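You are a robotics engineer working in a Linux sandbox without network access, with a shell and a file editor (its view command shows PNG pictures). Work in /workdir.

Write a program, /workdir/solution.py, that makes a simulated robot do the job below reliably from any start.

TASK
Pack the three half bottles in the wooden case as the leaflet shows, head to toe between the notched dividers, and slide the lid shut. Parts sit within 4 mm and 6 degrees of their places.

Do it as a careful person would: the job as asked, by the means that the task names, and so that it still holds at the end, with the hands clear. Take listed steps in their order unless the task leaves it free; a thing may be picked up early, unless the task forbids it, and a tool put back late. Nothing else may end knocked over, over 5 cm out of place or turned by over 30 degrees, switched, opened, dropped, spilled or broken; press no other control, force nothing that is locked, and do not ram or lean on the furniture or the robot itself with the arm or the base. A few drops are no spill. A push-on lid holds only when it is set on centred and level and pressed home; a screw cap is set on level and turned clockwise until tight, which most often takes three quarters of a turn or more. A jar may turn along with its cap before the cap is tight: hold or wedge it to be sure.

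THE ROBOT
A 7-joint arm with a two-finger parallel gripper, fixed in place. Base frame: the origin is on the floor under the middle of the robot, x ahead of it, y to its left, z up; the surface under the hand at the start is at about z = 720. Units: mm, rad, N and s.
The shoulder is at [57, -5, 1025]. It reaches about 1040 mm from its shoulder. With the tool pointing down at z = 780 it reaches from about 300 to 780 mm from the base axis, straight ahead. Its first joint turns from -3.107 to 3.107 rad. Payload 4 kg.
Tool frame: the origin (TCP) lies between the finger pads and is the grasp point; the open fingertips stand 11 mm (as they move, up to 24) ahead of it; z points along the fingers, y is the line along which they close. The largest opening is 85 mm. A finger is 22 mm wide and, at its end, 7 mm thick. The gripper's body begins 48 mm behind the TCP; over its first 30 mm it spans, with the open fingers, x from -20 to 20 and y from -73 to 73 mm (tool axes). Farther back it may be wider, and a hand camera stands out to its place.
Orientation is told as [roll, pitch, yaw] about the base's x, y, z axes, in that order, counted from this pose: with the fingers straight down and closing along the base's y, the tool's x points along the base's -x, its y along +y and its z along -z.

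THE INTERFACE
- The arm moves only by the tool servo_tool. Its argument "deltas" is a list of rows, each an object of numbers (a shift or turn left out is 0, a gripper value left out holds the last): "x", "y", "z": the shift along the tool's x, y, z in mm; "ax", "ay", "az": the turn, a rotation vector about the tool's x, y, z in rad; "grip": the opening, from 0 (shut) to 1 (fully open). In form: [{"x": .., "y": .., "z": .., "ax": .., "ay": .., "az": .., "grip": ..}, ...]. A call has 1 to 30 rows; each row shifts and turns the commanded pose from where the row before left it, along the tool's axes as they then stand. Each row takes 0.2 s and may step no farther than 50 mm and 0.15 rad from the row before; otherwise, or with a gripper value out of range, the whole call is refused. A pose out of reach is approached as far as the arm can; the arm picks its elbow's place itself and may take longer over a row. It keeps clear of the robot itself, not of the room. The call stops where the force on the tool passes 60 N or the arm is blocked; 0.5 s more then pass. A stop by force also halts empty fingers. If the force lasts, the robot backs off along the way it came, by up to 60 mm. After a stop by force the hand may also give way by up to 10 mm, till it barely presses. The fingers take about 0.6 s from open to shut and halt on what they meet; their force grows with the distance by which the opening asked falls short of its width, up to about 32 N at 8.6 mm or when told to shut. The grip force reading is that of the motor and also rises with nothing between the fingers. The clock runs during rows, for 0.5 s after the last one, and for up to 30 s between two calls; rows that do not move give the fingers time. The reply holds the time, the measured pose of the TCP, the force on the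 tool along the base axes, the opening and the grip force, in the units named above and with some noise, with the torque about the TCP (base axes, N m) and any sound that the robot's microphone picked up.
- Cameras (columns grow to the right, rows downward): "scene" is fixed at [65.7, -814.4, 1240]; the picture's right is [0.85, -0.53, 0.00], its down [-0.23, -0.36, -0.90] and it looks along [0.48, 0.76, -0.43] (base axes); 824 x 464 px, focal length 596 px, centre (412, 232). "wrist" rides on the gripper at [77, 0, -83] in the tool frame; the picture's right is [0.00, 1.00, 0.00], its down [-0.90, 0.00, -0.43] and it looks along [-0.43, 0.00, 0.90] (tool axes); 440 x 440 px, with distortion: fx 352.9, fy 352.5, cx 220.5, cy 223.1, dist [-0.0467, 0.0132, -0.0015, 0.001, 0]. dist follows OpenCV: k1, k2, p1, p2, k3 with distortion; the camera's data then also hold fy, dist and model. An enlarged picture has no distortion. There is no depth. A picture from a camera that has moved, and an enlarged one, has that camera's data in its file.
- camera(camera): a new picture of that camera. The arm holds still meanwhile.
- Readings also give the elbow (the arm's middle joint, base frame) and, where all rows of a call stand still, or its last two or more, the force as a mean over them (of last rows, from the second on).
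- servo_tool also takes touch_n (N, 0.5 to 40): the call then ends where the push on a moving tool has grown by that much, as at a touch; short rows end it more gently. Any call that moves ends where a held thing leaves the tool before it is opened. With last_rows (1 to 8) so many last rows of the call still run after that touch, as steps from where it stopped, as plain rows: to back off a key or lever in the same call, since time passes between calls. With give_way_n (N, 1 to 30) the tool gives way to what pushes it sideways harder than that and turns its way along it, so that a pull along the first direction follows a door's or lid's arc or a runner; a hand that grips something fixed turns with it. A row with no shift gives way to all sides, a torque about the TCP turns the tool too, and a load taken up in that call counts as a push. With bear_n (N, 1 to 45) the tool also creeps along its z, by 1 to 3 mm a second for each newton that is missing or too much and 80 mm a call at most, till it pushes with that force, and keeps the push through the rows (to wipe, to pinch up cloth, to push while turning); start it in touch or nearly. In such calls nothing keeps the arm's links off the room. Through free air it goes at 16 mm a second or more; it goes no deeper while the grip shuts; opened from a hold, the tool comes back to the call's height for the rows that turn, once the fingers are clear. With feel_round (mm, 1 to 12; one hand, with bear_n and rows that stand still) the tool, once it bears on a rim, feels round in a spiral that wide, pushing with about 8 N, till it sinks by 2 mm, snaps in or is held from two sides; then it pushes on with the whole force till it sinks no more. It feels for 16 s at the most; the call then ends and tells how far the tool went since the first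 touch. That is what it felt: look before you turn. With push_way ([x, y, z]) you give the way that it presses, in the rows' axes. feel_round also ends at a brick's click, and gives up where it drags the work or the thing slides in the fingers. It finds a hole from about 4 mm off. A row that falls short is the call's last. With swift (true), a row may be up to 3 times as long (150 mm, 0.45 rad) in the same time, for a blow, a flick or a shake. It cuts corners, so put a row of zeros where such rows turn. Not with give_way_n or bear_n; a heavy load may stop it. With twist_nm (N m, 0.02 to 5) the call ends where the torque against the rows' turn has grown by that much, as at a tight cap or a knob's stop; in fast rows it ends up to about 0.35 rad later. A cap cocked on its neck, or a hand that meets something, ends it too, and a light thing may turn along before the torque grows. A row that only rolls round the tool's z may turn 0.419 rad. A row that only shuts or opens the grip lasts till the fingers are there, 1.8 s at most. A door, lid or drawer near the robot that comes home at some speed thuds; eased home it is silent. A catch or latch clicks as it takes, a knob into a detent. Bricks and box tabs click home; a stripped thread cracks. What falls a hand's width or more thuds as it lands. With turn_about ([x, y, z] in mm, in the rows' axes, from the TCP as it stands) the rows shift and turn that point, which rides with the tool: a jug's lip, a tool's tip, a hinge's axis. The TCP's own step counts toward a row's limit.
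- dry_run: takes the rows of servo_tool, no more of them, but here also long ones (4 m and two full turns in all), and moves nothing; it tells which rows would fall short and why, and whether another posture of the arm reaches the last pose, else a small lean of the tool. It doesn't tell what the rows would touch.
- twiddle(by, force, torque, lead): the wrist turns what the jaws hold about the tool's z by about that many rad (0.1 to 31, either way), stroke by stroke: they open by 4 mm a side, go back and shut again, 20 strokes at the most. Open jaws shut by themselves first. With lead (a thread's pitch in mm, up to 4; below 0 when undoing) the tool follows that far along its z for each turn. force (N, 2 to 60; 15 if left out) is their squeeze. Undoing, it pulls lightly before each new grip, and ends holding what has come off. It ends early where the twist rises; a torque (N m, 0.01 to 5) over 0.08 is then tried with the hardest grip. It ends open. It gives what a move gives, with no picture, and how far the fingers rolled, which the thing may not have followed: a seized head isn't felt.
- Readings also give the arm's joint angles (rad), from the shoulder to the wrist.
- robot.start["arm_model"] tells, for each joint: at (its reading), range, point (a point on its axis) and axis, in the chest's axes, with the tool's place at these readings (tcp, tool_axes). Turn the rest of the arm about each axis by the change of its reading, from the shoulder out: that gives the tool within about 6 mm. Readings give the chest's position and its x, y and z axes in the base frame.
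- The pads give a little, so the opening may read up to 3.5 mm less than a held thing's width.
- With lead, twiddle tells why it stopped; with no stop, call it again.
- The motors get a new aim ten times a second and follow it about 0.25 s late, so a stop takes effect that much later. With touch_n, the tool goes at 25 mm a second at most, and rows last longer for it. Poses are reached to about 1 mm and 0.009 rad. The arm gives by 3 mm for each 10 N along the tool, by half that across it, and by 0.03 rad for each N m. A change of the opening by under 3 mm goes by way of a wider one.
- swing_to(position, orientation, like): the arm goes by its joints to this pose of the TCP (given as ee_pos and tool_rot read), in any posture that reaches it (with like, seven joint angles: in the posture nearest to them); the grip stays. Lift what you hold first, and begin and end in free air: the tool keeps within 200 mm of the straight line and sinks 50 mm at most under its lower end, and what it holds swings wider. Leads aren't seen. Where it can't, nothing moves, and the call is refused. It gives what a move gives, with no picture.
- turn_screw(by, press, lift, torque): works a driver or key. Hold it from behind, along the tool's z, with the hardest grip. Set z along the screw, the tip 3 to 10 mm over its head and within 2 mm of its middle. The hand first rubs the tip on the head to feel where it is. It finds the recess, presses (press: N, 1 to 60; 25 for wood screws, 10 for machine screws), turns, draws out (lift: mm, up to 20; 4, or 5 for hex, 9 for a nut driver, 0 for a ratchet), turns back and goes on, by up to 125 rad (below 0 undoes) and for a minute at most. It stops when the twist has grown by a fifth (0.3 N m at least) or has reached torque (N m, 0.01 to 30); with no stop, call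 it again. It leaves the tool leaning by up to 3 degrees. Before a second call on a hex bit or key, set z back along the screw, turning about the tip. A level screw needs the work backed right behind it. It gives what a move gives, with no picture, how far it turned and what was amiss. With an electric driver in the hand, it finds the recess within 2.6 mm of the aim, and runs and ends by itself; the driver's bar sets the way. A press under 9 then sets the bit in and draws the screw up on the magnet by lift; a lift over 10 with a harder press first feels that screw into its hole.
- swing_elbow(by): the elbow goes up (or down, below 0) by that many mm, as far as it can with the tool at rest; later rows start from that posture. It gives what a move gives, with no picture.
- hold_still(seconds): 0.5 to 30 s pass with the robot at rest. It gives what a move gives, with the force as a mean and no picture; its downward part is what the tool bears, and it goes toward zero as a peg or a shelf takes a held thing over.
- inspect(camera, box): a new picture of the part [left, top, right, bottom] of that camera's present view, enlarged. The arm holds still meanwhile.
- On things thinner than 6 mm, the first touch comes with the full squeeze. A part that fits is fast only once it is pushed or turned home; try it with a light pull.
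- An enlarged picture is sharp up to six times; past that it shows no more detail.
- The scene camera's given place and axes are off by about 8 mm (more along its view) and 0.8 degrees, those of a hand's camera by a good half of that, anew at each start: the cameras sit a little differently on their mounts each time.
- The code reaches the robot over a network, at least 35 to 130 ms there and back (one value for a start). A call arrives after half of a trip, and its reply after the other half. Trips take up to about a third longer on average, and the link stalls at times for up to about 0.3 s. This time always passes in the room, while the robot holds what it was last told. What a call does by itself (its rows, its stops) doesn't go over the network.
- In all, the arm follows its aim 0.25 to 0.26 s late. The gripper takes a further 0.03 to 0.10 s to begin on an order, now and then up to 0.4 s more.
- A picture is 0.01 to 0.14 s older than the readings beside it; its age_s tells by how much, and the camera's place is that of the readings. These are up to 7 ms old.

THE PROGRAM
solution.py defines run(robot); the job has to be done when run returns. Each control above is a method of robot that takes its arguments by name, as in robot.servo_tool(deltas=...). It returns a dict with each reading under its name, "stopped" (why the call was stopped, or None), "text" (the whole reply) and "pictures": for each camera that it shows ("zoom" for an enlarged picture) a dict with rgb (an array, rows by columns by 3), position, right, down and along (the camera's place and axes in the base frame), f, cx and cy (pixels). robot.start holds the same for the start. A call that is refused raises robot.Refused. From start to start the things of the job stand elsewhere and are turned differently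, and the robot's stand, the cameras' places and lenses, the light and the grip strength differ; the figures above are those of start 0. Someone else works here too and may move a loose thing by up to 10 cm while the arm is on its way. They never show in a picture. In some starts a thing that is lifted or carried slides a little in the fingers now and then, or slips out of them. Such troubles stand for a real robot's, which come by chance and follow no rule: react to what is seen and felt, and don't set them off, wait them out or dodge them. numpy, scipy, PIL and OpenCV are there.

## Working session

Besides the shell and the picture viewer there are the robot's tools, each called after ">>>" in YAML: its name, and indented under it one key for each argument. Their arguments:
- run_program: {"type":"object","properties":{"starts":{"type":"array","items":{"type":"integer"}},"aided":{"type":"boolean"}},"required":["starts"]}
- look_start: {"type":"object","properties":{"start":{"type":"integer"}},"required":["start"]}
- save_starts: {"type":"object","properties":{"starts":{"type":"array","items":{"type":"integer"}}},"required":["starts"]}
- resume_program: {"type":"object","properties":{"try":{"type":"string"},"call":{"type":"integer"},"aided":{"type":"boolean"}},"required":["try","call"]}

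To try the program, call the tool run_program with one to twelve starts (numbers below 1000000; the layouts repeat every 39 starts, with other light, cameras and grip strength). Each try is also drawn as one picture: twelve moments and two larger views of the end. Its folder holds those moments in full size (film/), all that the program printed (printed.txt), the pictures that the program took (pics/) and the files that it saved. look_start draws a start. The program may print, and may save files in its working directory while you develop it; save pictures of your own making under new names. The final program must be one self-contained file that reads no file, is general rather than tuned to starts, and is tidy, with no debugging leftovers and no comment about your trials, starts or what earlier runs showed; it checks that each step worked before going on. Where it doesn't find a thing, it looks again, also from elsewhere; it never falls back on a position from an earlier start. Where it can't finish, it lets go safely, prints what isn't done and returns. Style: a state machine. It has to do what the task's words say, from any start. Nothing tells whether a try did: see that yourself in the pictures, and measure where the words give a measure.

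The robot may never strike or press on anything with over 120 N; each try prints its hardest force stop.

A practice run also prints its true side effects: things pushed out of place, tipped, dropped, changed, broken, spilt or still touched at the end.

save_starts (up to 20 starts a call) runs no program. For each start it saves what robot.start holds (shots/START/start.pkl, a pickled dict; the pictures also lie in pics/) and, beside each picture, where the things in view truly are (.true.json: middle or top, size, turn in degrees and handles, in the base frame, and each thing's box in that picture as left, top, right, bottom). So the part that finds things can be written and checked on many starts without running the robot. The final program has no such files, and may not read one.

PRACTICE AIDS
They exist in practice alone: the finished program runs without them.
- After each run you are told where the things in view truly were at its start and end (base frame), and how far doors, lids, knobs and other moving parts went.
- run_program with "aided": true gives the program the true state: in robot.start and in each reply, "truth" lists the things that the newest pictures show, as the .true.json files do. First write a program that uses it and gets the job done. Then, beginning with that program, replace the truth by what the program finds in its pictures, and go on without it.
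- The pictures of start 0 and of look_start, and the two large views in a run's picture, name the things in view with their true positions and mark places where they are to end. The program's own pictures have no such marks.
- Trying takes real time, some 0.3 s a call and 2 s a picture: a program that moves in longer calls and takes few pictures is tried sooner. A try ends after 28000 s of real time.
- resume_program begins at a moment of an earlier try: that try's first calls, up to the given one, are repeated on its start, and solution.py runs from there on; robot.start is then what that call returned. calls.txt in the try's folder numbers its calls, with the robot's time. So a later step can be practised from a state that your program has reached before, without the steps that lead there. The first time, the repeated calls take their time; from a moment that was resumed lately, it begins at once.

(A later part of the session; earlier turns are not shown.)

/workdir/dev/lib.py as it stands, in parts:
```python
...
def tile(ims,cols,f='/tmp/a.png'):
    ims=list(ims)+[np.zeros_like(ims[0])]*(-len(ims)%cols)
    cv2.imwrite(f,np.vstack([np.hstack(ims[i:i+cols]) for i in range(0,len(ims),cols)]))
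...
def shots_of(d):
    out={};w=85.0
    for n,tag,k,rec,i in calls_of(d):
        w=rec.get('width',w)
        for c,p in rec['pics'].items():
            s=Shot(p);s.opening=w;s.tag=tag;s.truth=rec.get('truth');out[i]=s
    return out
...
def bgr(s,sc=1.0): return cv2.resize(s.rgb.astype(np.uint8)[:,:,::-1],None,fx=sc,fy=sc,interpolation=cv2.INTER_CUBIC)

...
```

```bash
cd /workdir && sed -n 1,260p src/g_machine.py
```

```text
# ---------------------------------------------------------------- the job

class Packer:
    """The state machine: each state is a method that returns the next state."""

    TRAVEL_Z = TABLE_Z + 200.0
    MOST_SETBACKS, MOST_MOVES, MOST_MOVES_FOR_LABEL = 10, 26, 14

    def __init__(self, robot):
        self.arm, self.scene = Arm(robot), Scene()
        self.part = None  # the part that is being dealt with
        self.hindered = None  # the bottle that it is moved out of the way of
        self.way = None
        self.hold = None  # its pose in the tool's frame while it is held
        self.origin = None  # its pose when it was gripped

    def run(self):
        state = State.SURVEY
        state = _resume(self) or state  #DBG
        while state is not State.DONE:
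            _mark(self, state)  #DBG
            try:
                state = getattr(self, state.name.lower())()
            except Setback as setback:
                print(f"{state.name.lower()}, {self.part.name if self.part else 'case'}: {setback}")
                _p('!!', setback)  #DBG
                if self.part:
                    self.part.setbacks += 1
                hopeless = self.part is None or self.part.setbacks > self.MOST_SETBACKS + 3
                state = State.FINISH if hopeless else State.RECOVER

    # ------------------------------------------------------------ looking

    def travel(self, goal, **pace):
        """Go to a pose, passing above everything on the table."""
        start = self.arm.pose
        over = [self.arm.kinematics.drawn_in(shifted(end, (self.TRAVEL_Z - end[2, 3]) * Z))
                for end in (start, goal) if end[2, 3] < self.TRAVEL_Z - 15]
        self.arm.move(*over if apart(start, goal)[0] > 60 else (), goal, **pace)

    def viewpoint(self, target, distance, tilt, heading=-math.pi):
        """The tool's pose to see a point from, or None; it tilts outward or inward as far as the reach asks."""
        outward = np.cross(target - self.arm.kinematics.shoulder, Z)
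        for extra in sorted(np.arange(-8, 16) * 0.05, key=abs):
            tool = tool_pose((0, 0, 0), heading, extra * outward / norm(outward) - tilt * Y)
            tool = shifted(tool, target - carried(tool @ CAMERA_ON_TOOL, distance * np.array([0, -0.13, 1])))
            if self.arm.kinematics.margin(tool) > 0.1:
                return tool
        return None

    def look(self, *views):
        """Pictures from those of the views that are within reach."""
        shots = []
        for tool in (self.viewpoint(*view) for view in views):
            if tool is not None:
                self.travel(tool, exact=False)
                shots.append(self.arm.shot())
        if not shots:
            raise Setback("no view of the place is within reach")
        return shots

    def look_round(self, target, distance):
        return self.look((target, distance, 0.15, -1.5 * math.pi), (target, distance, 0.7), (target, distance, 0.2),
                         (target, distance, 0.15, -0.5 * math.pi))

    def look_over_table(self, shift=0.0):
        return self.look(*((np.array([610 - shift, y + 2 * shift, TABLE_Z + 40]), 480, 0.35) for y in (-270, 50, 370)))

    def look_at_case(self):
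        """Two pictures of the case, whose pose is measured anew; if it was moved, it is searched for."""
        scene = self.scene
        for _ in range(2):
            middle = carried(scene.case, (CASE_RIM - 20) * Z)
            shots = self.look((middle + 55 * Y, 335, 0.35), (middle - 55 * Y, 335, 0.35))
            if scene.track_case(shots):
                return shots
            if not (scene.retrace_case(shots) or scene.retrace_case(self.look_over_table())):
                break
        raise Setback("the case is not to be seen")

    def sight_divider(self, freedom):
        """Measure in one picture how the held divider sits in the fingers and where the case is."""
        part, shot = self.part, self.arm.shot()
        fit = self.scene.fit([shot], part, shot.tool @ self.hold, freedom, (4, 2, 1, 0.7))
        if fit.share > 0.6 and fit.weakest > 0.5:
            self.hold = inverse(shot.tool) @ fit.pose
        part.pose = shot.tool @ self.hold
        if not self.scene.track_case([shot], (0, 1)):
            raise Setback("the case is not where it was")

    # ------------------------------------------------------------ handling

    def tool_for(self, place):
        """The tool's pose at which the held part has a pose."""
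        return place @ inverse(self.hold)

    def lift(self):
        """Raise the held part until it can pass over the case."""
        arm = self.arm
        start = arm.pose
        arm.move(shifted(start, 25 * Z), step=6)
        arm.move(arm.kinematics.drawn_in(shifted(start, self.part.lift_from(start @ self.hold) * Z)), step=25)

    def bring_over(self, goal):
        self.arm.move(self.arm.kinematics.drawn_in(shifted(self.tool_for(goal), self.part.lift_from(goal) * Z)),
                      step=30, turn=0.12)

    def set_down(self, goal):
        """Lower the held part to a pose until something bears it, and let go."""
        arm, tool = self.arm, self.tool_for(goal)
        middle = self.hold[:3, 3]
        touched = False
        if arm.pose[2, 3] > tool[2, 3] + 20:
            arm.settle(shifted(tool, (arm.pose - tool)[2, 3] * Z), middle, 0.9)
            touched = arm.feel(shifted(tool, 12 * Z), 5, 4.0)
        if touched and arm.pose[2, 3] > tool[2, 3] + 25:
            raise Setback("it met something on the way down")
        if not touched:
            arm.settle(shifted(tool, 12 * Z), middle)
            if not arm.feel(shifted(tool, -10 * Z), 5, 1.0):
                raise Setback("nothing bears it")
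        _p('    at', _d(goal, arm.pose @ self.hold))  #DBG
        self.let_go()

    def forget_hold(self):
        """Take the part to be where the hand last had it."""
        part, place = self.part, self.arm.pose @ self.hold
        part.pose, self.hold = part.straightened(place), None
        if isinstance(part, Bottle):
            part.roll = wrapped(part.roll + turn_of(inverse(part.pose) @ place)[0])

    def let_go(self):
        arm = self.arm
        arm.grip(self.way.grasp.release)
        self.forget_hold()
        arm.feel(backed(arm.pose, 25), 15, 5.0)
        arm.move(backed(arm.pose, 70), exact=False)
        arm.grip(85)

    # ------------------------------------------------------------ states

    def survey(self):
        """Look over the table, find the case, learn the camera's mount from views all round it, and find the parts."""
        scene = self.scene
        for shift in (0, 50, -50):
            overview = self.look_over_table(shift)
            found = scene.spot_case(overview)
            if found is not None:
                middle = carried(found.pose, CASE_RIM * Z)
                shots = self.look((middle, 330, 0.15, -1.5 * math.pi), (middle + 70 * Y, 380, 0.3), (middle, 310, 0.7),
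                                  (middle - 70 * Y, 380, 0.3), (middle, 330, 0.15, -0.5 * math.pi))
                if scene.calibrate(overview + shots, found.pose) or scene.calibrate(shots, found.pose):
                    break
        else:
            raise Setback("it is not to be seen")
        for part in scene.parts:
            fit = scene.spot_level(overview, part)
            part.pose = part.home = fit and fit.pose
        # A closer look at the rack shows the labels, and whatever the overview has missed there.
        seen = [bottle.pose[:3, 3] for bottle in scene.bottles if bottle.pose is not None]
        shots = self.look((np.mean(seen, axis=0), 320, 0.35)) if seen else overview
        for bottle in scene.bottles:
            fit = bottle.pose is not None and scene.identify(shots, bottle, [bottle.pose]) or scene.spot_level(shots, bottle)
            if fit:
                scene.set_part(shots, bottle, fit.pose)
                bottle.home = bottle.pose
        return State.CHOOSE

    def choose(self):
        """Go on with the next part; but first look for any that has not been seen yet."""
        waiting = [part for part in self.scene.parts if not part.packed]
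        self.part = min(waiting, key=lambda part: part.pose is not None, default=None)
        self.hindered = None
        return State.FIND if self.part else State.FINISH

    def find(self):
        """Look for the part where it was, if that was on its stand."""
        scene, part = self.scene, self.part
        if part.pose is None or abs(part.pose[2, 3] - part.rest_height) > 6 or part.pose[2, 2] < 0.99:
            return State.SEARCH
        shots = self.look((part.pose[:3, 3], *part.view))
        level = pose((*part.pose[:2, 3], part.rest_height), yaw_of(part.pose) * Z)
        fit = scene.identify(shots, part, [level])
        if fit is None or fit.share < part.least_share + 0.05 or apart(fit.pose, level)[0] > 8:
            return State.SEARCH
        scene.set_part(shots, part, fit.pose)
        return State.PLAN

    def search(self):
        """Look for the part from several sides: around where it was, then all over the table."""
        scene, part = self.scene, self.part
        unseen = part.pose is None
        targets = [np.array([x, y, TABLE_Z + 50]) for y in (350, 50, -250, 600, -500) for x in (470, 690)]
        if not unseen:
            last = np.r_[part.pose[:2, 3], TABLE_Z + 60]
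            targets = [last, *sorted(targets, key=lambda target: norm(target - last))]
        for target in targets:
            shots = self.look_round(target, 380)
            fit = None if unseen else scene.identify(shots, part, [part.pose], FREE)
            if fit is None or fit.share < part.least_share + (0.15 if apart(fit.pose, part.pose)[0] > 4 else 0.05):
                fit = scene.spot_fallen(shots, part, target)
            if fit and norm((fit.pose[:3, 3] - target)[:2]) > 40:
                shots = self.look_round(fit.pose[:3, 3], 350)
                fit = scene.identify(shots, part, [fit.pose], FREE)
            if fit:
                break
        else:
            part.setbacks += self.MOST_SETBACKS // 2
            raise Setback("it is not to be seen")
        scene.set_part(shots, part, fit.pose)
        for other in scene.parts:
            if other is not part and not other.packed and other.pose is not None and apart(other.pose, part.pose)[0] < 200:
                fit = scene.identify(shots, other, [other.pose], FREE)
                if fit and apart(fit.pose, other.pose)[0] > 3:
                    other.pose = fit.pose
        if unseen:
            part.home = part.pose
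        return State.CHOOSE if unseen else State.PLAN

    def plan(self):
        """Choose a way to the part's seat, or to a place from which it can go on."""
        scene, part = self.scene, self.part
        if scene.is_seated(part) and self.hindered is None and (not isinstance(part, Bottle) or abs(part.roll) < 0.09
                                                               or part.moves >= self.MOST_MOVES_FOR_LABEL):
            part.packed = True
            scene.set_case(scene.case)
            return State.PRESS_HOME if isinstance(part, Divider) and not part.lower else State.CHOOSE
        if part.moves >= self.MOST_MOVES:
            return State.FINISH
        planner = Planner(self.arm.kinematics, scene, part)
        if isinstance(part, Bottle):
            return self.plan_bottle(planner)
        if isinstance(part, Divider):
            self.way = (planner.into_slots() or planner.onto_end_wall(part.pose, part.pinches(part.pose))
                        or planner.across_corner())
        else:
            self.way = planner.into_grooves()
        if self.way is None:
            raise Setback("there is no room to grip it")
        return State.PICK

    def plan_bottle(self, planner):
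        """A bottle is rolled until its label will end on top; a neighbour that leaves no room for that is moved."""
        scene, part = self.scene, self.part
        if self.hindered:
            cradles = scene.free_cradles(part, self.hindered)
            if any(apart(part.pose, cradle)[0] < 10 for cradle in cradles):
                return State.CHOOSE
            self.way = planner.into_cradle(cradles)
        else:
            anyhow = planner.label_anyhow(part.pose)
            self.way = planner.label_up() if part.moves < self.MOST_MOVES_FOR_LABEL else anyhow
            if scene.is_seated(part):
                self.way = planner.in_place(-part.roll) or self.way
            elif anyhow and scene.is_cradled(part) and (self.way is None or self.way.cost > anyhow.cost + 0.8):
                self.way = planner.in_place(planner.label_error(anyhow)) or self.way
            self.way = self.way or planner.into_cradle(scene.free_cradles(part, part))
            for other in scene.bottles if self.way is None else ():
```

```bash
cd /workdir && sed -n 260,510p src/g_machine.py; cat dev/log.py dev/dl.sh
```

```text
            for other in scene.bottles if self.way is None else ():
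                near = min(apart(other.pose, place)[0] for place in (part.pose, scene.seat(part))) < 100
                if other is not part and near and scene.free_cradles(other, part) and other.moves < self.MOST_MOVES_FOR_LABEL:
                    self.part, self.hindered, other.packed = other, part, False
                    return State.FIND
            self.way = self.way or anyhow
        if self.way is None:
            raise Setback("there is no room to grip it")
        return State.PICK

    def pick(self):
        """Make sure that the part is still there, go round it gently and shut the fingers."""
        arm, part, grasp = self.arm, self.part, self.way.grasp
        _p('    way', self.way.state.name, 'cost %.2f' % self.way.cost, grasp.tool[:3, 3].round(1), 'z', self.way.pick[:3, 2].round(2), self.way.put[:3, 2].round(2), 'to', _sh(self.way.goal))  #DBG
        self.travel(arm.kinematics.drawn_in(shifted(backed(self.way.pick, 45), 65 * Z)))
        arm.grip(grasp.opening)
        level = part.pose[2, 2] > 0.9999
        fit = self.scene.fit([arm.shot()], part, part.pose, LEVEL if level else FREE, (3, 1.5, 1))
        if fit.seen > 20 and fit.share < 0.4:
            raise Setback("it has moved")
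        if level and fit.share > 0.6 and apart(fit.pose, part.pose)[0] < 3:
            part.pose = between(part.pose, fit.pose, 0.6)
        tool = part.pose @ grasp.approach
        arm.move(backed(tool, 45), backed(tool, 22), step=25)
        arm.settle(backed(tool, 22), slack=0.9)
        if not arm.feel(tool, 4):
            arm.settle(tool, slack=1.2)
        elif apart(arm.pose, tool)[0] > 4:
            raise Setback("the fingers met something")
        else:
            arm.feel(backed(arm.pose, 2), 15)
        part.moves += 1
        self.origin = part.pose
        miss = inverse(arm.pose) @ tool
        arm.clasp(grasp.width)
        # The pads centre the part and square it; what else the hand is off by stays.
        self.hold = pose(miss[:3, 3] * (1, 0, 1), turn_of(miss) * Y) @ inverse(grasp.tool)
        arm.shot()  #DBG
        return State.CARRY

    def carry(self):
        arm, part, goal = self.arm, self.part, self.way.goal
        if self.way.state is State.ROLL_BOTTLE or isinstance(part, Lid) and self.scene.lid_depth(self.origin):
            return self.way.state
        self.lift()
        if isinstance(part, Bottle) and arm.opening < arm.held_width - 1.0:
            raise Setback("it has slid toward the fingertips")
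        if not isinstance(part, Lid):
            self.bring_over(goal)
        return self.way.state

    def slot_divider(self):
        """Level the divider on the case's sides, line it up over its slots and lower it, giving way to the sides."""
        arm, scene, part = self.arm, self.scene, self.part
        rest = inverse(scene.case) @ self.way.goal
        drop = CASE_RIM + DIVIDER_HALF_HEIGHT - rest[2, 3]
        self.sight_divider((1,))
        # Pressed on both walls, it turns back from any slide in the fingers, and its height there is known.
        on_rim = scene.case @ shifted(rest, drop * Z - math.copysign(14, rest[0, 3]) * X)
        arm.settle(shifted(self.tool_for(on_rim), (arm.pose - self.tool_for(on_rim))[2, 3] * Z), slack=0.9)
        if not arm.feel(shifted(self.tool_for(on_rim), -6 * Z), 7, 1.5):
            raise Setback("the case's sides do not bear it")
        _p('    levelled', _d(on_rim, arm.pose @ self.hold))  #DBG
        sunk = (arm.pose - self.tool_for(on_rim))[2, 3]
        if sunk > 11:
            raise Setback("it hangs askew")
        self.hold = inverse(arm.pose) @ shifted(arm.pose @ self.hold, -sunk * Z)
        arm.move(shifted(self.tool_for(scene.case @ rest), (drop + 6) * Z), step=8)
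        self.sight_divider((0, 1))
        tool = self.tool_for(scene.case @ rest)
        # A rub at the end far from the fingers would pivot the divider and jam it, so it keeps to the near end.
        near = (tool @ self.hold)[:3, 0] * np.sign(self.hold[0, 0])
        entry = shifted(tool, (drop + 3) * Z + 0.3 * near + part.nudge)
        arm.settle(entry, carried(self.hold, -DIVIDER_HALF_HEIGHT * Z))
        start = arm.pose
        touched = arm.feel(shifted(start, -11 * Z), 4, 1.0, 1.5)
        stuck = abs(arm.load()[1] @ arm.pose[:3, 1]) > 0.14 or touched and arm.pose[2, 3] > entry[2, 3] - 6
        pushed, rubs = (arm.pose - start)[:3, 3] @ near, 0
        for depth in (16, 34, drop + 3):
            aim = shifted(entry, max(0.4, pushed) * near - depth * Z)
            while not stuck and arm.feel(aim, 4, 2.0, 1.5) and apart(arm.pose, tool)[0] > 12:
                rubs += 1
                stuck = rubs > 2
        _p('    entry off %.1f pushed %.1f rubs %d' % ((start - entry)[:3, 3] @ near, pushed, rubs))  #DBG
        if stuck:
            part.nudge = 0.5 * part.nudge + np.clip(pushed, -0.6, 0.6) * near
            raise Setback("it does not go down the slots")
        arm.shot()  #DBG
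        self.let_go()
        part.pose = scene.seat(part)
        return State.CHECK

    def roll_bottle(self):
        """Turn the bottle about its axis, with its weight just taken off what it lies in."""
        start = self.arm.pose @ self.hold
        turn = turn_of(inverse(self.origin) @ self.way.goal)[0]
        angles = np.linspace(0, turn, 1 + math.ceil(abs(turn) / 0.05))
        self.arm.move(*(shifted(self.tool_for(start @ turned(X, angle)), 3 * Z) for angle in angles), step=5)
        self.arm.move(self.tool_for(start @ turned(X, turn)), step=5)
        self.let_go()
        return State.CHECK if self.scene.is_seated(self.part) else State.FIND

    def seat_bottle(self):
        self.set_down(self.way.goal)
        return State.CHECK

    def slide_lid(self):
        """Feel for the grooves from above, as the lid's nose hangs low by an unknown amount, then push it home."""
        arm, lid = self.arm, self.part

        def at(depth, height=0.7):
            return self.tool_for(self.scene.case @ lid.in_grooves(depth, height))

        entered = self.scene.lid_depth(self.origin)
        if entered is None:
            arm.move(at(-12, 50), step=25, turn=0.1)
            if arm.feel(at(-12, 11), 3, 4.0):
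                raise Setback("it met something in front of the case")
            for height in np.arange(11, -3, -1.5):
                arm.settle(at(-4, height), carried(self.hold, -LID_HALF_X * X))
                if not arm.feel(at(14, height), 2.5, 1.0):
                    break
                arm.feel(at(-4, height), 20)
            else:
                raise Setback("it does not enter the grooves")
            _p('    entered at', height)  #DBG
            arm.feel(at(30), 4, 1.0, 2.0)
            entered = 30
        force = 5
        for depth in (depth for depth in (80, 160, lid.HOME_DEPTH - 10) if depth > entered):
            while arm.feel(at(depth), force, 4.0, 1.5) and force < 11:
                force += 2
        arm.feel(at(lid.HOME_DEPTH + 5), force, 1.0, 1.5)
        _p('    at', _d(self.scene.seat(lid), arm.pose @ self.hold))  #DBG
        self.let_go()
        return State.CHECK

    def set_aside(self):
        self.set_down(self.way.goal)
        return State.CHOOSE if self.hindered else State.FIND

    def check(self):
        """Look whether the part is in its seat, and whether the bottles that were packed still are."""
        scene, part = self.scene, self.part
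        shots = self.look_at_case()
        for other in scene.bottles if isinstance(part, Bottle) else ():
            if other.packed:
                fit = scene.identify(shots, other, [other.pose])
                other.pose = fit.pose if fit else other.pose
                other.packed = fit is not None and scene.is_seated(other)
        if isinstance(part, Lid):
            fit = scene.fit(shots, part, scene.seat(part), (0,), (6, 3, 2, 1))
            fit = fit if fit.weakest > 0.5 else None
        else:
            fit = scene.identify(shots, part, [scene.seat(part)], (0, 1, 2, 4, 5))
        if fit is None:
            return State.FIND
        scene.set_part(shots, part, fit.pose)
        return State.PLAN

    def press_home(self):
        """Press an upper divider down near each end with the shut fingers, since the lid has to pass over it."""
        arm, part, seat = self.arm, self.part, self.scene.seat(self.part)
        part.packed = False
        arm.grip(0)
        heading = yaw_of(seat) + math.pi * round((heading_of(arm.pose) - yaw_of(seat)) / math.pi)
        heights = []
        for along in (-75, 75, -75, 75):
            top = carried(seat, (along, 0, DIVIDER_HALF_HEIGHT))
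            tools = [backed(tool_pose(top + 11 * abs(math.sin(pitch)) * Z, heading, pitch * seat[:3, 1]), tip_reach(0))
                     for pitch in (0, -0.2, 0.2)]
            tool = max(tools, key=lambda tool: min(arm.kinematics.margin(tool), 0.2))
            arm.move(shifted(tool, 40 * Z), shifted(tool, 14 * Z), step=30)
            arm.feel(shifted(tool, -5 * Z), 8 + 3 * len(heights), 1.0)
            heights.append(arm.pose[2, 3] - tool[2, 3])
            _p('    pressed', round(heights[-1], 1))  #DBG
            arm.move(shifted(tool, 40 * Z), step=20)
            if len(heights) > 1 and max(heights[-2:]) < 1.2:
                part.packed = True
                break
        arm.grip(85)
        if part.packed:
            return State.CHOOSE
        part.pose = shifted(seat, max(5.0, np.mean(heights[-2:])) * Z)
        return State.PLAN

    def recover(self):
        """Free the hand and draw it back, then look at the case and for the part."""
        arm, part = self.arm, self.part
        arm.shot()  #DBG
        if arm.held_width:
            return State.PUT_BACK
        if self.hold is not None:
            self.forget_hold()
        elif self.way and arm.opening < self.way.grasp.opening - 2:
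            arm.grip(self.way.grasp.opening)
        if arm.pose[2, 3] < self.TRAVEL_Z:
            arm.feel(backed(arm.pose, 70), 15, 5.0)
        arm.grip(85)
        return State.CHECK if part.setbacks <= self.MOST_SETBACKS else State.FINISH

    def put_back(self):
        """Set the held part down to grip it anew: a divider held upright on the end wall, else where it was taken."""
        arm, part, grasp = self.arm, self.part, self.way.grasp
        if isinstance(part, Lid):
            place = arm.pose @ self.hold
            if (self.scene.lid_depth(place) or 0) > 40:
                self.let_go()
                return State.CHECK
            if apart(place, self.origin)[0] > 130:
                arm.feel(shifted(arm.pose, 45 * self.scene.case[:3, 0]), 15, 3.0, 2.0)
        arm.feel(shifted(arm.pose, part.lift_from(arm.pose @ self.hold) * Z), 25, 4.0, 8.0)
        goal = self.origin
        if isinstance(part, Divider) and grasp.width == part.THICK:
            self.look_at_case()
            way = Planner(arm.kinematics, self.scene, part).onto_end_wall(self.origin, [grasp])
            goal = way.goal if way else goal
        self.bring_over(goal)
        try:
            self.set_down(goal)
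        except Setback:
            if not arm.held_width:
                raise
            arm.feel(shifted(arm.pose, -100 * Z), 5, 4.0)
            self.let_go()
        return State.CHECK if part.setbacks <= self.MOST_SETBACKS else State.FINISH

    def finish(self):
        """Leave the hand open and clear, and tell what is left undone."""
        arm = self.arm
        with contextlib.suppress(Setback):
            if arm.held_width:
                arm.feel(shifted(arm.pose, -150 * Z), 5, 4.0)
                self.let_go()
            arm.feel(shifted(arm.pose, max(0.0, self.TRAVEL_Z + 40 - arm.pose[2, 3]) * Z), 20, 5.0)
        undone = [part.name for part in self.scene.parts if not part.packed]
        print(f"Not packed: {', '.join(undone)}." if undone else "The case is packed and shut.")
        return State.DONE


def run(robot):
    robot = _Log(robot)  #DBG
    Packer(robot).run()


# ---- development log
import pickle as _pk, atexit as _ax, os as _os, time as _tm
class _Log:
    def __init__(s, robot):
        s._r = robot; s.start = robot.start; s.Refused = robot.Refused; s.calls = []; s.tag = ''; s.n = 0
        if _RESUME:
            s.first = _pk.load(open('/workdir/runs/%s/first.pkl' % _RESUME[0], 'rb')); s.now = robot.start; s.start = s.first; s.n = _RESUME[1]
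        _pk.dump(dict(s.start), open('first.pkl', 'wb'))
        s.f = open('calls.pkl', 'wb')
    def __getattr__(s, n):
        f = getattr(s._r, n)
        def g(**k):
            r = f(**k); s.n += 1
            rec = {a: b for a, b in r.items() if a != 'pictures'}
            rec['pics'] = {c: {a: b for a, b in p.items()} for c, p in r.get('pictures', {}).items()}
            if rec['pics']: _p('      picture, call', s.n)
            _pk.dump((n, s.tag, k, rec, s.n), s.f); s.f.flush()
            return r
        return g
    def save(s): pass
def _sh(T): return '%s yaw %.2f tilt %s' % (T[:3,3].round(1), math.degrees(yaw_of(T)), np.degrees(T[2,:2]).round(1))
def _d(A, B):
    D = inverse(A) @ B
    return '%s %s' % (D[:3,3].round(1), np.degrees(turn_of(D)).round(1))
_DBG = open('dbg.txt', 'w', buffering=1)
def _p(*a): print(*a, file=_DBG)
def _st(arm, tag=''):
    r = arm.reply
    _p(tag, arm.robot.n, 't', r['time'], arm.pose[:3,3].round(1), r['tool_rot'], 'F', r['wrist_force'], 'T', r['torque'], 'w', r['width'], r['grip_force'], 'q', np.round(r['joint angles'],1), (r['stopped'] or '')[:70])
_T0 = _tm.time()
def _mark(m, state):
    r = m.arm.robot; r.tag = state.name + ' ' + (m.part.name if m.part else '')
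    _p('==', state.name, m.part.name if m.part else '', 'call', r.n, 't', m.arm.reply['time'], 'real %.0f cpu %.0f' % (_tm.time() - _T0, _tm.process_time()))
    _os.makedirs('states', exist_ok=True)
    sc = m.scene
    _pk.dump(dict(state=state.name, case=sc.case, mount=sc.vision.mount, part=sc.parts.index(m.part) if m.part else None, hold=m.hold,
                  parts=[{k: v for k, v in p.__dict__.items() if k in ('name', 'pose', 'home', 'packed', 'moves', 'setbacks', 'roll', 'label')} for p in sc.parts]), open('states/%d_%s.pkl' % (r.n, state.name), 'wb'))
def _resume(m):
    if not _RESUME: return None
    import glob
    d = _pk.load(open(sorted(glob.glob('/workdir/runs/%s/states/%d_*.pkl' % _RESUME[:2]), key=_os.path.getmtime)[0], 'rb'))
    sc = m.scene; sc.case = d['case']; sc.vision.mount = d['mount']
    for p, e in zip(sc.parts, d['parts']): p.__dict__.update(e)
    m.part = sc.parts[d['part']] if d['part'] is not None else None
    m.arm.reply = m.arm.robot.now
    if 'width' not in m.arm.reply: m.arm.send([{}])
    return State[d['state']]
np.set_printoptions(suppress=True, linewidth=200)
def _zoom(m, point, half=110):
    p = m.arm.robot.start['pictures']['scene']; d = np.asarray(point) - p['position']
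    u, v = (p['f'] * (d @ p[a]) / (d @ p['along']) + p[c] for a, c in (('right', 'cx'), ('down', 'cy')))
    m.arm.robot.inspect(camera='scene', box=[int(max(0, u - half)), int(max(0, v - half * 0.56)), int(min(824, u + half)), int(min(464, v + half * 0.56))])
#!/bin/bash
# dl.sh run : compact debug log
d=/workdir/runs/$1; [ -d $d ] || d=$(ls -d /workdir/runs/$1* | tail -1)
sed -n '/== CHOOSE\|== FIND\|== PICK\|== CARRY\|== SET\|== SLIDE\|== CHECK/,$p' $d/dbg.txt | sed -e 's/ q \[[^]]*\]//' -e 's/^ *//' -e 's/stopped in row \([0-9]*\): the force.*/TOUCH \1/' -e 's/  */ /g' -e 's/tilt \[0\. 0\.\] //' | grep -v "^picture\|== CHOOSE" | cut -c1-170
```

```bash
cd /workdir && ls runs | tail -20; cat dev/lib.py | head -120; cat dev/pv.py dev/tr.py; cat runs/019_start68/printed.txt | cut -c1-300; cat runs/019_start39/printed.txt | cut -c1-300
```

```text
017_start51
017_start58
017_start59
017_start65
017_start68
018_start78
018_start79
018_start80
019_start39
019_start41
019_start42
019_start44
019_start47
019_start49
019_start51
019_start58
019_start59
019_start65
019_start68
019_start85
import glob,pickle,sys
for _f in sorted(glob.glob('/workdir/src/*.py')):
    exec(compile(open(_f).read(),_f,'exec'))
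def load(f):
    d=pickle.load(open(f,'rb'));s=Shot(d['pic']);s.opening=d.get('width',85.0);return s
def draw(v,shot,shape,place,sc=2,im=None,others=(),reach=1.0):
    if im is None: im=cv2.resize(shot.rgb.astype(np.uint8)[:,:,::-1],None,fx=sc,fy=sc,interpolation=cv2.INTER_CUBIC)
    pts,found,n,w,_=v.match_edges(shot,shape,place,reach,others)
    at=v.pixels(shot,carried(place,pts))
    for a,f,k in zip(at,found,w):
        ok=k>0 and norm(a-f)<1
        cv2.circle(im,tuple(int(round(t*8)) for t in (a+0.5)*sc-0.5),8,(0,255,0) if ok else (255,0,255),-1,cv2.LINE_AA,3)
    return im
def tile(ims,cols,f='/tmp/a.png'):
    ims=list(ims)+[np.zeros_like(ims[0])]*(-len(ims)%cols)
    cv2.imwrite(f,np.vstack([np.hstack(ims[i:i+cols]) for i in range(0,len(ims),cols)]))
def show(T): return '%s yaw %.2f tilt %s'%(T[:3,3].round(2),math.degrees(yaw_of(T)),np.degrees(T[2,:2]).round(2))
np.set_printoptions(suppress=True,linewidth=170)
def runlog(d):
    start,calls=pickle.load(open(d+'/log.pkl','rb'));out=[];w=start['width'];truth={}
    for n,tag,k,rec in calls:
        w=rec.get('width',w)
        for t in rec.get('truth') or []: truth.setdefault((t['name'],t['tilt']),t)
        for c,p in rec['pics'].items():
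            if k.get('camera')=='wrist':
                s=Shot(p);s.opening=w;s.tag=tag;s.pic=p;s.truth=rec.get('truth');out.append(s)
    return start,calls,out,truth
def ortho(v,s,T,ru,rv,res,grid=10):
    a=np.arange(ru[0],ru[1],res);b=np.arange(rv[0],rv[1],res)
    A,B=np.meshgrid(a,b);uv=v.pixels(s,carried(T,np.dstack([A,B,0*A]))).astype(np.float32)
    im=cv2.remap(s.rgb.astype(np.uint8),uv[...,0],uv[...,1],cv2.INTER_CUBIC)[:,:,::-1].copy()
    for t in np.arange(np.ceil(ru[0]/grid)*grid,ru[1],grid):
        k=int(round((t-ru[0])/res));im[::6,min(k,len(a)-1)]=(255,255,0);cv2.putText(im,'%g'%t,(k+2,12),0,0.35,(0,255,0))
    for t in np.arange(np.ceil(rv[0]/grid)*grid,rv[1],grid):
        k=int(round((t-rv[0])/res));im[min(k,len(b)-1),::6]=(255,255,0);cv2.putText(im,'%g'%t,(2,k-2),0,0.35,(0,255,0))
    return im
def calls_of(d):
    out=[]
    with open(sorted(glob.glob('/workdir/runs/%s*'%d))[0]+'/calls.pkl','rb') as f:
        while True:
            try: out.append(pickle.load(f))
            except EOFError: return out
def shots_of(d):
    out={};w=85.0
    for n,tag,k,rec,i in calls_of(d):
        w=rec.get('width',w)
        for c,p in rec['pics'].items():
            s=Shot(p);s.opening=w;s.tag=tag;s.truth=rec.get('truth');out[i]=s
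    return out
def state_of(d,i):
    return pickle.load(open(sorted(glob.glob('/workdir/runs/%s*'%d))[0]+'/states/%d.pkl'%i,'rb'))
def bgr(s,sc=1.0): return cv2.resize(s.rgb.astype(np.uint8)[:,:,::-1],None,fx=sc,fy=sc,interpolation=cv2.INTER_CUBIC)

_p=_st=_mark=lambda *a: None
_sh=_d=lambda *a: ''
def states_of(run):
    fs=glob.glob(sorted(glob.glob('/workdir/runs/%s*'%run))[0]+'/states/*')
    import os
    return sorted((int(f.split('/')[-1].split('_')[0]),os.path.getmtime(f),f) for f in fs)
def scene_at(run,i):
    d=pickle.load(open([f for n,_,f in states_of(run) if n<=i][-1],'rb'))
    sc=Scene();sc.case=d['case'];sc.vision.mount=d['mount']
    for p,e in zip(sc.parts,d['parts']): p.__dict__.update(e)
    return sc,(sc.parts[d['part']] if d['part'] is not None else None),d
exec(open('/workdir/dev/lib.py').read())
S=shots_of(sys.argv[1]);sc=float(sys.argv[2]);ids=[int(a) for a in sys.argv[3:]]
ims=[cv2.resize(bgr(S[i]),(int(440*sc),int(440*sc)),interpolation=cv2.INTER_CUBIC) for i in ids]
for im,i in zip(ims,ids): cv2.putText(im,str(i),(4,16),0,0.6,(0,255,0),2)
tile(ims,min(len(ims),max(1,int(1800/440/sc))))
exec(open('/workdir/dev/lib.py').read())
# tr.py run from to name
S=shots_of(sys.argv[1]);a,b=int(sys.argv[2]),int(sys.argv[3])
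for i,s in S.items():
    if a<=i<=b: print(i,s.tag[:24],s.tool[:3,3].round(1),[(t['name'][:6],t['centre'],t['yaw'],t['tilt'],t['foot_top_z']) for t in s.truth or [] if any(k in t['name'] for k in sys.argv[4:]) and (norm(np.array(t['centre'])-s.tool[:3,3])<160 or 'case' in t['name'])])
carry, lower pale divider: it left the fingers
search, lower pale divider: it is not to be seen
pick, lower pale divider: the fingers missed it
search, lower pale divider: it is not to be seen
Not packed: lower pale divider, rose bottle, red bottle, white bottle, upper dark divider, upper pale divider, lid.
carry, lower pale divider: it left the fingers
search, lower pale divider: it is not to be seen
search, lower pale divider: it is not to be seen
Not packed: lower pale divider, rose bottle, red bottle, white bottle, upper dark divider, upper pale divider, lid.
```

```bash
cd /workdir && grep -n "==\|!!" runs/019_start68/dbg.txt | cut -c1-120 | head -60; ls runs/019_start68 runs/019_start68/pics | head -60
```

```text
1:== SURVEY  call 0 t 0.0 real 0 cpu 1
85:== CHOOSE  call 18 t 70.6 real 232 cpu 38
86:== FIND lower dark divider call 18 t 70.6 real 232 cpu 38
90:== PLAN lower dark divider call 20 t 73.6 real 235 cpu 39
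91:== PICK lower dark divider call 20 t 73.6 real 237 cpu 39
105:== CARRY lower dark divider call 28 t 87.8 real 248 cpu 39
110:== SLOT_DIVIDER lower dark divider call 32 t 99.9 real 261 cpu 39
139:== CHECK lower dark divider call 49 t 129.8 real 300 cpu 39
147:== PLAN lower dark divider call 53 t 136.4 real 308 cpu 40
148:== CHOOSE lower dark divider call 53 t 136.4 real 308 cpu 40
149:== FIND lower pale divider call 53 t 136.4 real 308 cpu 40
154:== PLAN lower pale divider call 55 t 140.0 real 312 cpu 40
155:== PICK lower pale divider call 55 t 140.0 real 312 cpu 40
169:== CARRY lower pale divider call 63 t 154.3 real 326 cpu 40
172:!! it left the fingers
173:== RECOVER lower pale divider call 65 t 159.1 real 331 cpu 40
177:== CHECK lower pale divider call 68 t 164.3 real 337 cpu 40
184:== FIND lower pale divider call 72 t 170.8 real 346 cpu 41
185:== SEARCH lower pale divider call 72 t 170.8 real 346 cpu 41
755:!! it is not to be seen
756:== RECOVER lower pale divider call 187 t 689.8 real 1722 cpu 751
759:== CHECK lower pale divider call 189 t 721.1 real 1749 cpu 751
766:== FIND lower pale divider call 193 t 726.5 real 1759 cpu 751
767:== SEARCH lower pale divider call 193 t 726.5 real 1759 cpu 751
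1131:== PLAN lower pale divider call 267 t 1077.5 real 2521 cpu 1142
1132:== PICK lower pale divider call 267 t 1077.5 real 2521 cpu 1142
1145:!! the fingers missed it
1146:== RECOVER lower pale divider call 274 t 1118.9 real 2554 cpu 1143
1151:== CHECK lower pale divider call 278 t 1125.4 real 2562 cpu 1143
1158:== FIND lower pale divider call 282 t 1132.2 real 2571 cpu 1143
1159:== SEARCH lower pale divider call 282 t 1132.2 real 2571 cpu 1143
1720:!! it is not to be seen
1721:== FINISH lower pale divider call 389 t 1635.2 real 3694 cpu 1822
runs/019_start68:
calls.pkl
calls.txt
dbg.txt
film
film.png
first.pkl
pics
printed.txt
solution.py
states

runs/019_start68/pics:
000_scene.json
000_scene.png
000_wrist.json
000_wrist.png
003_wrist.json
003_wrist.png
005_wrist.json
005_wrist.png
008_wrist.json
008_wrist.png
011_wrist.json
011_wrist.png
013_wrist.json
013_wrist.png
016_wrist.json
016_wrist.png
018_wrist.json
018_wrist.png
021_wrist.json
021_wrist.png
024_wrist.json
024_wrist.png
026_wrist.json
026_wrist.png
030_wrist.json
030_wrist.png
036_wrist.json
036_wrist.png
043_wrist.json
043_wrist.png
049_wrist.json
049_wrist.png
058_wrist.json
058_wrist.png
065_wrist.json
065_wrist.png
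067_wrist.json
067_wrist.png
069_wrist.json
069_wrist.png
073_wrist.json
073_wrist.png
079_wrist.json
079_wrist.png
082_wrist.json
082_wrist.png
087_wrist.json
```

```bash
cd /workdir && cat > /tmp/v1.py <<'E'
exec(open('/workdir/dev/lib.py').read())
ims=[]
for run in ('019_start68','019_start39'):
    S=shots_of(run)
    ids=[i for i,s in S.items() if s.tag.startswith('SEARCH')][:4]
    print(run,ids)
    for t in S[ids[2]].truth:
        if 'divider' in t['name']: print({k:v for k,v in t.items() if k!='box'})
    ims+=[bgr(S[i]) for i in ids]
tile(ims,4)
E
python3 /tmp/v1.py; sed -n 185,240p runs/019_start68/dbg.txt | grep fit | cut -c1-150 | head -50
```

```text
019_start68 [74, 76, 78, 80]
{'name': 'wide notched divider', 'centre': [637.0, 15.0, 745.0], 'size': [254.0, 8.0, 38.0], 'yaw': 92.0, 'tilt': 0, 'foot_top_z': [726.0, 764.0]}
{'name': 'wide notched divider', 'centre': [450.0, 300.0, 745.0], 'size': [254.0, 8.0, 38.0], 'yaw': -90.0, 'tilt': 180, 'foot_top_z': [726.0, 764.0]}
{'name': 'narrow notched divider', 'centre': [436.0, -299.0, 751.0], 'size': [254.0, 8.0, 38.0], 'yaw': -90.0, 'tilt': 42, 'foot_top_z': [734.0, 768.0]}
{'name': 'narrow notched divider', 'centre': [453.0, -300.0, 745.0], 'size': [254.0, 8.0, 38.0], 'yaw': -90.0, 'tilt': 169, 'foot_top_z': [726.0, 765.0]}
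019_start39 [71, 73, 75, 77]
{'name': 'wide notched divider', 'centre': [644.0, 2.0, 745.0], 'size': [254.0, 8.0, 38.0], 'yaw': 88.0, 'tilt': 0, 'foot_top_z': [726.0, 764.0]}
{'name': 'wide notched divider', 'centre': [450.0, 300.0, 745.0], 'size': [254.0, 8.0, 38.0], 'yaw': -90.0, 'tilt': 180, 'foot_top_z': [726.0, 764.0]}
{'name': 'narrow notched divider', 'centre': [439.0, -297.0, 752.0], 'size': [254.0, 8.0, 38.0], 'yaw': -90.0, 'tilt': 35, 'foot_top_z': [734.0, 770.0]}
{'name': 'narrow notched divider', 'centre': [453.0, -300.0, 745.0], 'size': [254.0, 8.0, 38.0], 'yaw': -90.0, 'tilt': 169, 'foot_top_z': [726.0, 765.0]}
    fit lower pale divider [ 406.9 -300.8  863.7] yaw 93.30 tilt [ 6.1 -2. ] share 0.34/444 wk 0.22 d [-2.4  2.   4.1] [-2.1 -6.1  3.5]
    fit lower pale divider [ 454.1 -290.8  745.8] yaw 92.06 tilt [-0.1 -3.1] share 0.51/256 wk 0.26 d [ 7.9 -1.1 -1.2] [-3.1  0.1  0.4]
    fit lower pale divider [ 457.  -336.9  739.2] yaw 90.26 tilt [10.5 -1.5] share 0.46/262 wk 0.35 d [ 6.  -0.8 -8.9] [-1.8 -2.5 -1.4]
    fit lower pale divider [ 449.2 -292.9  780.6] yaw 93.88 tilt [12.8 -5.9] share 0.39/421 wk 0.28 d [ 3.6 -3.1 -0.2] [-6.4  3.2 -1.1]
    fit lower pale divider [ 456.9 -227.8  744.2] yaw 89.87 tilt [-0.2 -0.7] share 0.54/267 wk 0.23 d [ 3.7 -0.3 -2.8] [-0.7  0.2  1.7]
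    fit lower pale divider [ 450.  -361.9  763.2] yaw 87.13 tilt [-10.6   5.2] share 0.39/392 wk 0.36 d [-4.   3.1  7.5] [ 5.5  2.6 -1.1]
    fit lower pale divider [ 456.7 -280.2  745.1] yaw 90.00 tilt [-0.3 -1. ] share 0.64/288 wk 0.14 d [-3.8 -0.3 -1.9] [-1.   0.3  1.9]
    fit lower pale divider [ 456.7 -324.8  745.5] yaw 90.07 tilt [ 0.7 -0.9] share 0.65/287 wk 0.38 d [-0.5 -0.2 -1.5] [-0.9 -0.7 -1.6]
    fit lower pale divider [ 437.4 -297.2  751.4] yaw 97.87 tilt [ 2.4 11.3] share 0.35/495 wk 0.31 d [2.  2.8 4.4] [11.4 -2.5 -0.6]
    fit lower pale divider [ 434.7 -146.2  782.6] yaw 101.00 tilt [19.3  2.5] share 0.35/345 wk 0.28 d [ 1.4  0.  -7.3] [ 2.1  4.4 -1.3]
    fit lower pale divider [ 456.7 -176.2  746.5] yaw 89.98 tilt [ 0. -1.] share 0.50/241 wk 0.13 d [-5.5 -3.2 -0.5] [-1.  -0.  -1.7]
    fit lower pale divider [ 458.2 -417.   892.5] yaw 92.28 tilt [10.1 -2.1] share 0.27/374 wk 0.30 d [0.9 1.4 1.2] [-2.1 -2.2  0.6]
    fit lower pale divider [ 470.9 -289.4  742.7] yaw 112.28 tilt [ 4.5 -2.7] share 0.28/398 wk 0.26 d [ 6.3 -0.9 -4.3] [-2.7 -4.5 -0.7]
    fit lower pale divider [ 473.5 -348.4  736.6] yaw 114.49 tilt [3.7 1.3] share 0.20/330 wk 0.19 d [ 2.2  1.4 -2.4] [ 1.4 -3.7  1.7]
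    fit lower pale divider [ 521.5 -164.   735.8] yaw 55.15 tilt [-0.6 -8.6] share 0.20/238 wk 0.19 d [-1.8 -2.4 -3.2] [-8.6  0.7 -1.2]
    fit lower pale divider [ 456.7 -411.6  747.3] yaw 89.94 tilt [-1.1 -1.3] share 0.45/309 wk 0.10 d [-0.2 -3.5 -8. ] [-1.4 -6.9  1.7]
    fit lower pale divider [ 455.7 -299.7  830.5] yaw 89.65 tilt [-39.2  -2.2] share 0.35/489 wk 0.21 d [ 9.5 -2.2 -3.8] [-1.7  3.  -1.4]
    fit lower pale divider [ 462.6 -366.9  891.6] yaw 96.42 tilt [6.8 6.5] share 0.26/478 wk 0.15 d [-0.3  0.1  0.4] [6.7 1.2 1.1]
    fit lower pale divider [ 454.7 -459.9  752.5] yaw 89.04 tilt [-4.2 -0.1] share 0.48/295 wk 0.10 d [ -3.3  -1.7 -11.3] [-0.2 -3.8  0.9]
    fit lower pale divider [ 446.5 -213.6  855.8] yaw 97.43 tilt [-32.2  -3.5] share 0.26/446 wk 0.28 d [-4.6 -0.6 -0.6] [-3.5  2.2 -1. ]
    fit lower pale divider [ 451.2 -231.   761. ] yaw 93.93 tilt [13.9  2.4] share 0.41/327 wk 0.33 d [  1.6  -2.  -11.7] [ 2.1  2.  -1.3]
    fit lower pale divider [ 439.8 -297.4  745.3] yaw 90.00 tilt [ 0.4 52.2] share 0.61/311 wk 0.42 d [  1.3 -10.7   2.5] [-24.4  -1.7   0.1]
    fit lower pale divider [ 440.9 -296.5  749.8] yaw -89.55 tilt [ 6.  56.5] share 0.32/352 wk 0.19 d [-2.3 -6.2 -0.5] [ 7.7 -0.6  6. ]
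    fit lower pale divider [ 453.3 -298.6  751.4] yaw -99.95 tilt [ 1.3 57.3] share 0.27/359 wk 0.25 d [-0.1 -4.6  0. ] [ 0.1 -0.9  1.3]
    fit lower pale divider [ 436.  -291.2  765.3] yaw -92.06 tilt [12.6 54. ] share 0.34/387 wk 0.18 d [-1.  -6.9  1.2] [15.  -0.5 -3.4]
    fit lower pale divider [ 434.7 -309.2  769.3] yaw 94.06 tilt [23.4 52.3] share 0.37/370 wk 0.20 d [ -3.9 -10.4   0.8] [-2.7 -1.   0. ]
    fit lower pale divider [ 436.3 -306.8  765.1] yaw -87.85 tilt [-14.3  54.8] share 0.35/394 wk 0.23 d [ 1.5 -6.9  1. ] [8.5 0.8 1.5]
    fit lower pale divider [ 441.3 -288.8  873. ] yaw 92.96 tilt [23.3 50.9] share 0.27/417 wk 0.25 d [-2.6 -2.5  0.8] [-13.    1.2   0.1]
    fit lower pale divider [ 440.7 -258.6  745.2] yaw -89.49 tilt [10.7 56. ] share 0.36/348 wk 0.22 d [-8.9 -8.9 -0.1] [ 6.   2.2 -5.4]
    fit lower pale divider [ 440.5 -321.9  788.3] yaw -89.01 tilt [-30.4  48.6] share 0.26/456 wk 0.15 d [2.6 1.2 0.1] [-0.  -0.4  0. ]
    fit lower pale divider [ 439.9 -264.9  736.3] yaw 89.90 tilt [-0.2 57.3] share 0.51/307 wk 0.41 d [ 2.9 -3.4 -0.7] [-1.1  1.7  7.8]
    fit lower pale divider [ 440.2 -264.6  779.1] yaw -90.93 tilt [30.4 48.3] share 0.33/459 wk 0.22 d [-4.4  1.   0.3] [-5.5  0.9  0.1]
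    fit lower pale divider [ 427.1 -295.1  770.1] yaw 82.73 tilt [-16.9  54.2] share 0.39/358 wk 0.17 d [ -1.4 -10.9   3.5] [-8.3  1.6 -1. ]
    fit lower pale divider [ 457.6 -335.1  730.6] yaw -79.16 tilt [-9.6 56.5] share 0.34/333 wk 0.30 d [ 6.3 -8.7 -0.4] [ 1.2  2.2 -1.6]
    fit lower pale divider [ 431.1 -288.1  799. ] yaw -96.03 tilt [20.8 53.2] share 0.29/458 wk 0.15 d [ 1.6  2.3 -0.4] [-4.8 -0.3 -2.8]
    fit lower pale divider [ 442.2 -314.3  866.7] yaw 89.37 tilt [-29.6  48.7] share 0.23/445 wk 0.20 d [ 0.6 -1.9  1.8] [-7.2  1.   1. ]
    fit lower pale divider [ 473.5 -324.7  738.7] yaw -89.08 tilt [-2.9 56.5] share 0.36/228 wk 0.29 d [-2.1 -1.7 -1.1] [ 9.3 -0.2  5.1]
    fit lower pale divider [ 438.3 -277.7  854.2] yaw 86.87 tilt [28.1 49.9] share 0.22/444 wk 0.13 d [-3.6 -5.2  0.9] [-4.  -1.  -2.8]
    fit lower pale divider [ 436.2 -293.9  778.7] yaw 88.26 tilt [-32.9  46.9] share 0.29/393 wk 0.21 d [-1.2 -3.  -0.9] [-0.6  0.1 -2.9]
    fit lower pale divider [ 441.3 -335.3  760.3] yaw -89.92 tilt [-0.5 57.3] share 0.47/429 wk 0.23 d [1.2 4.3 2.4] [-1.7 -1.4 -0.5]
    fit lower pale divider [ 452.2 -292.1  768.1] yaw -82.87 tilt [11.4 55.5] share 0.29/401 wk 0.27 d [ 0.8 -4.5 -1.8] [ 9.4  1.7 -4.7]
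```

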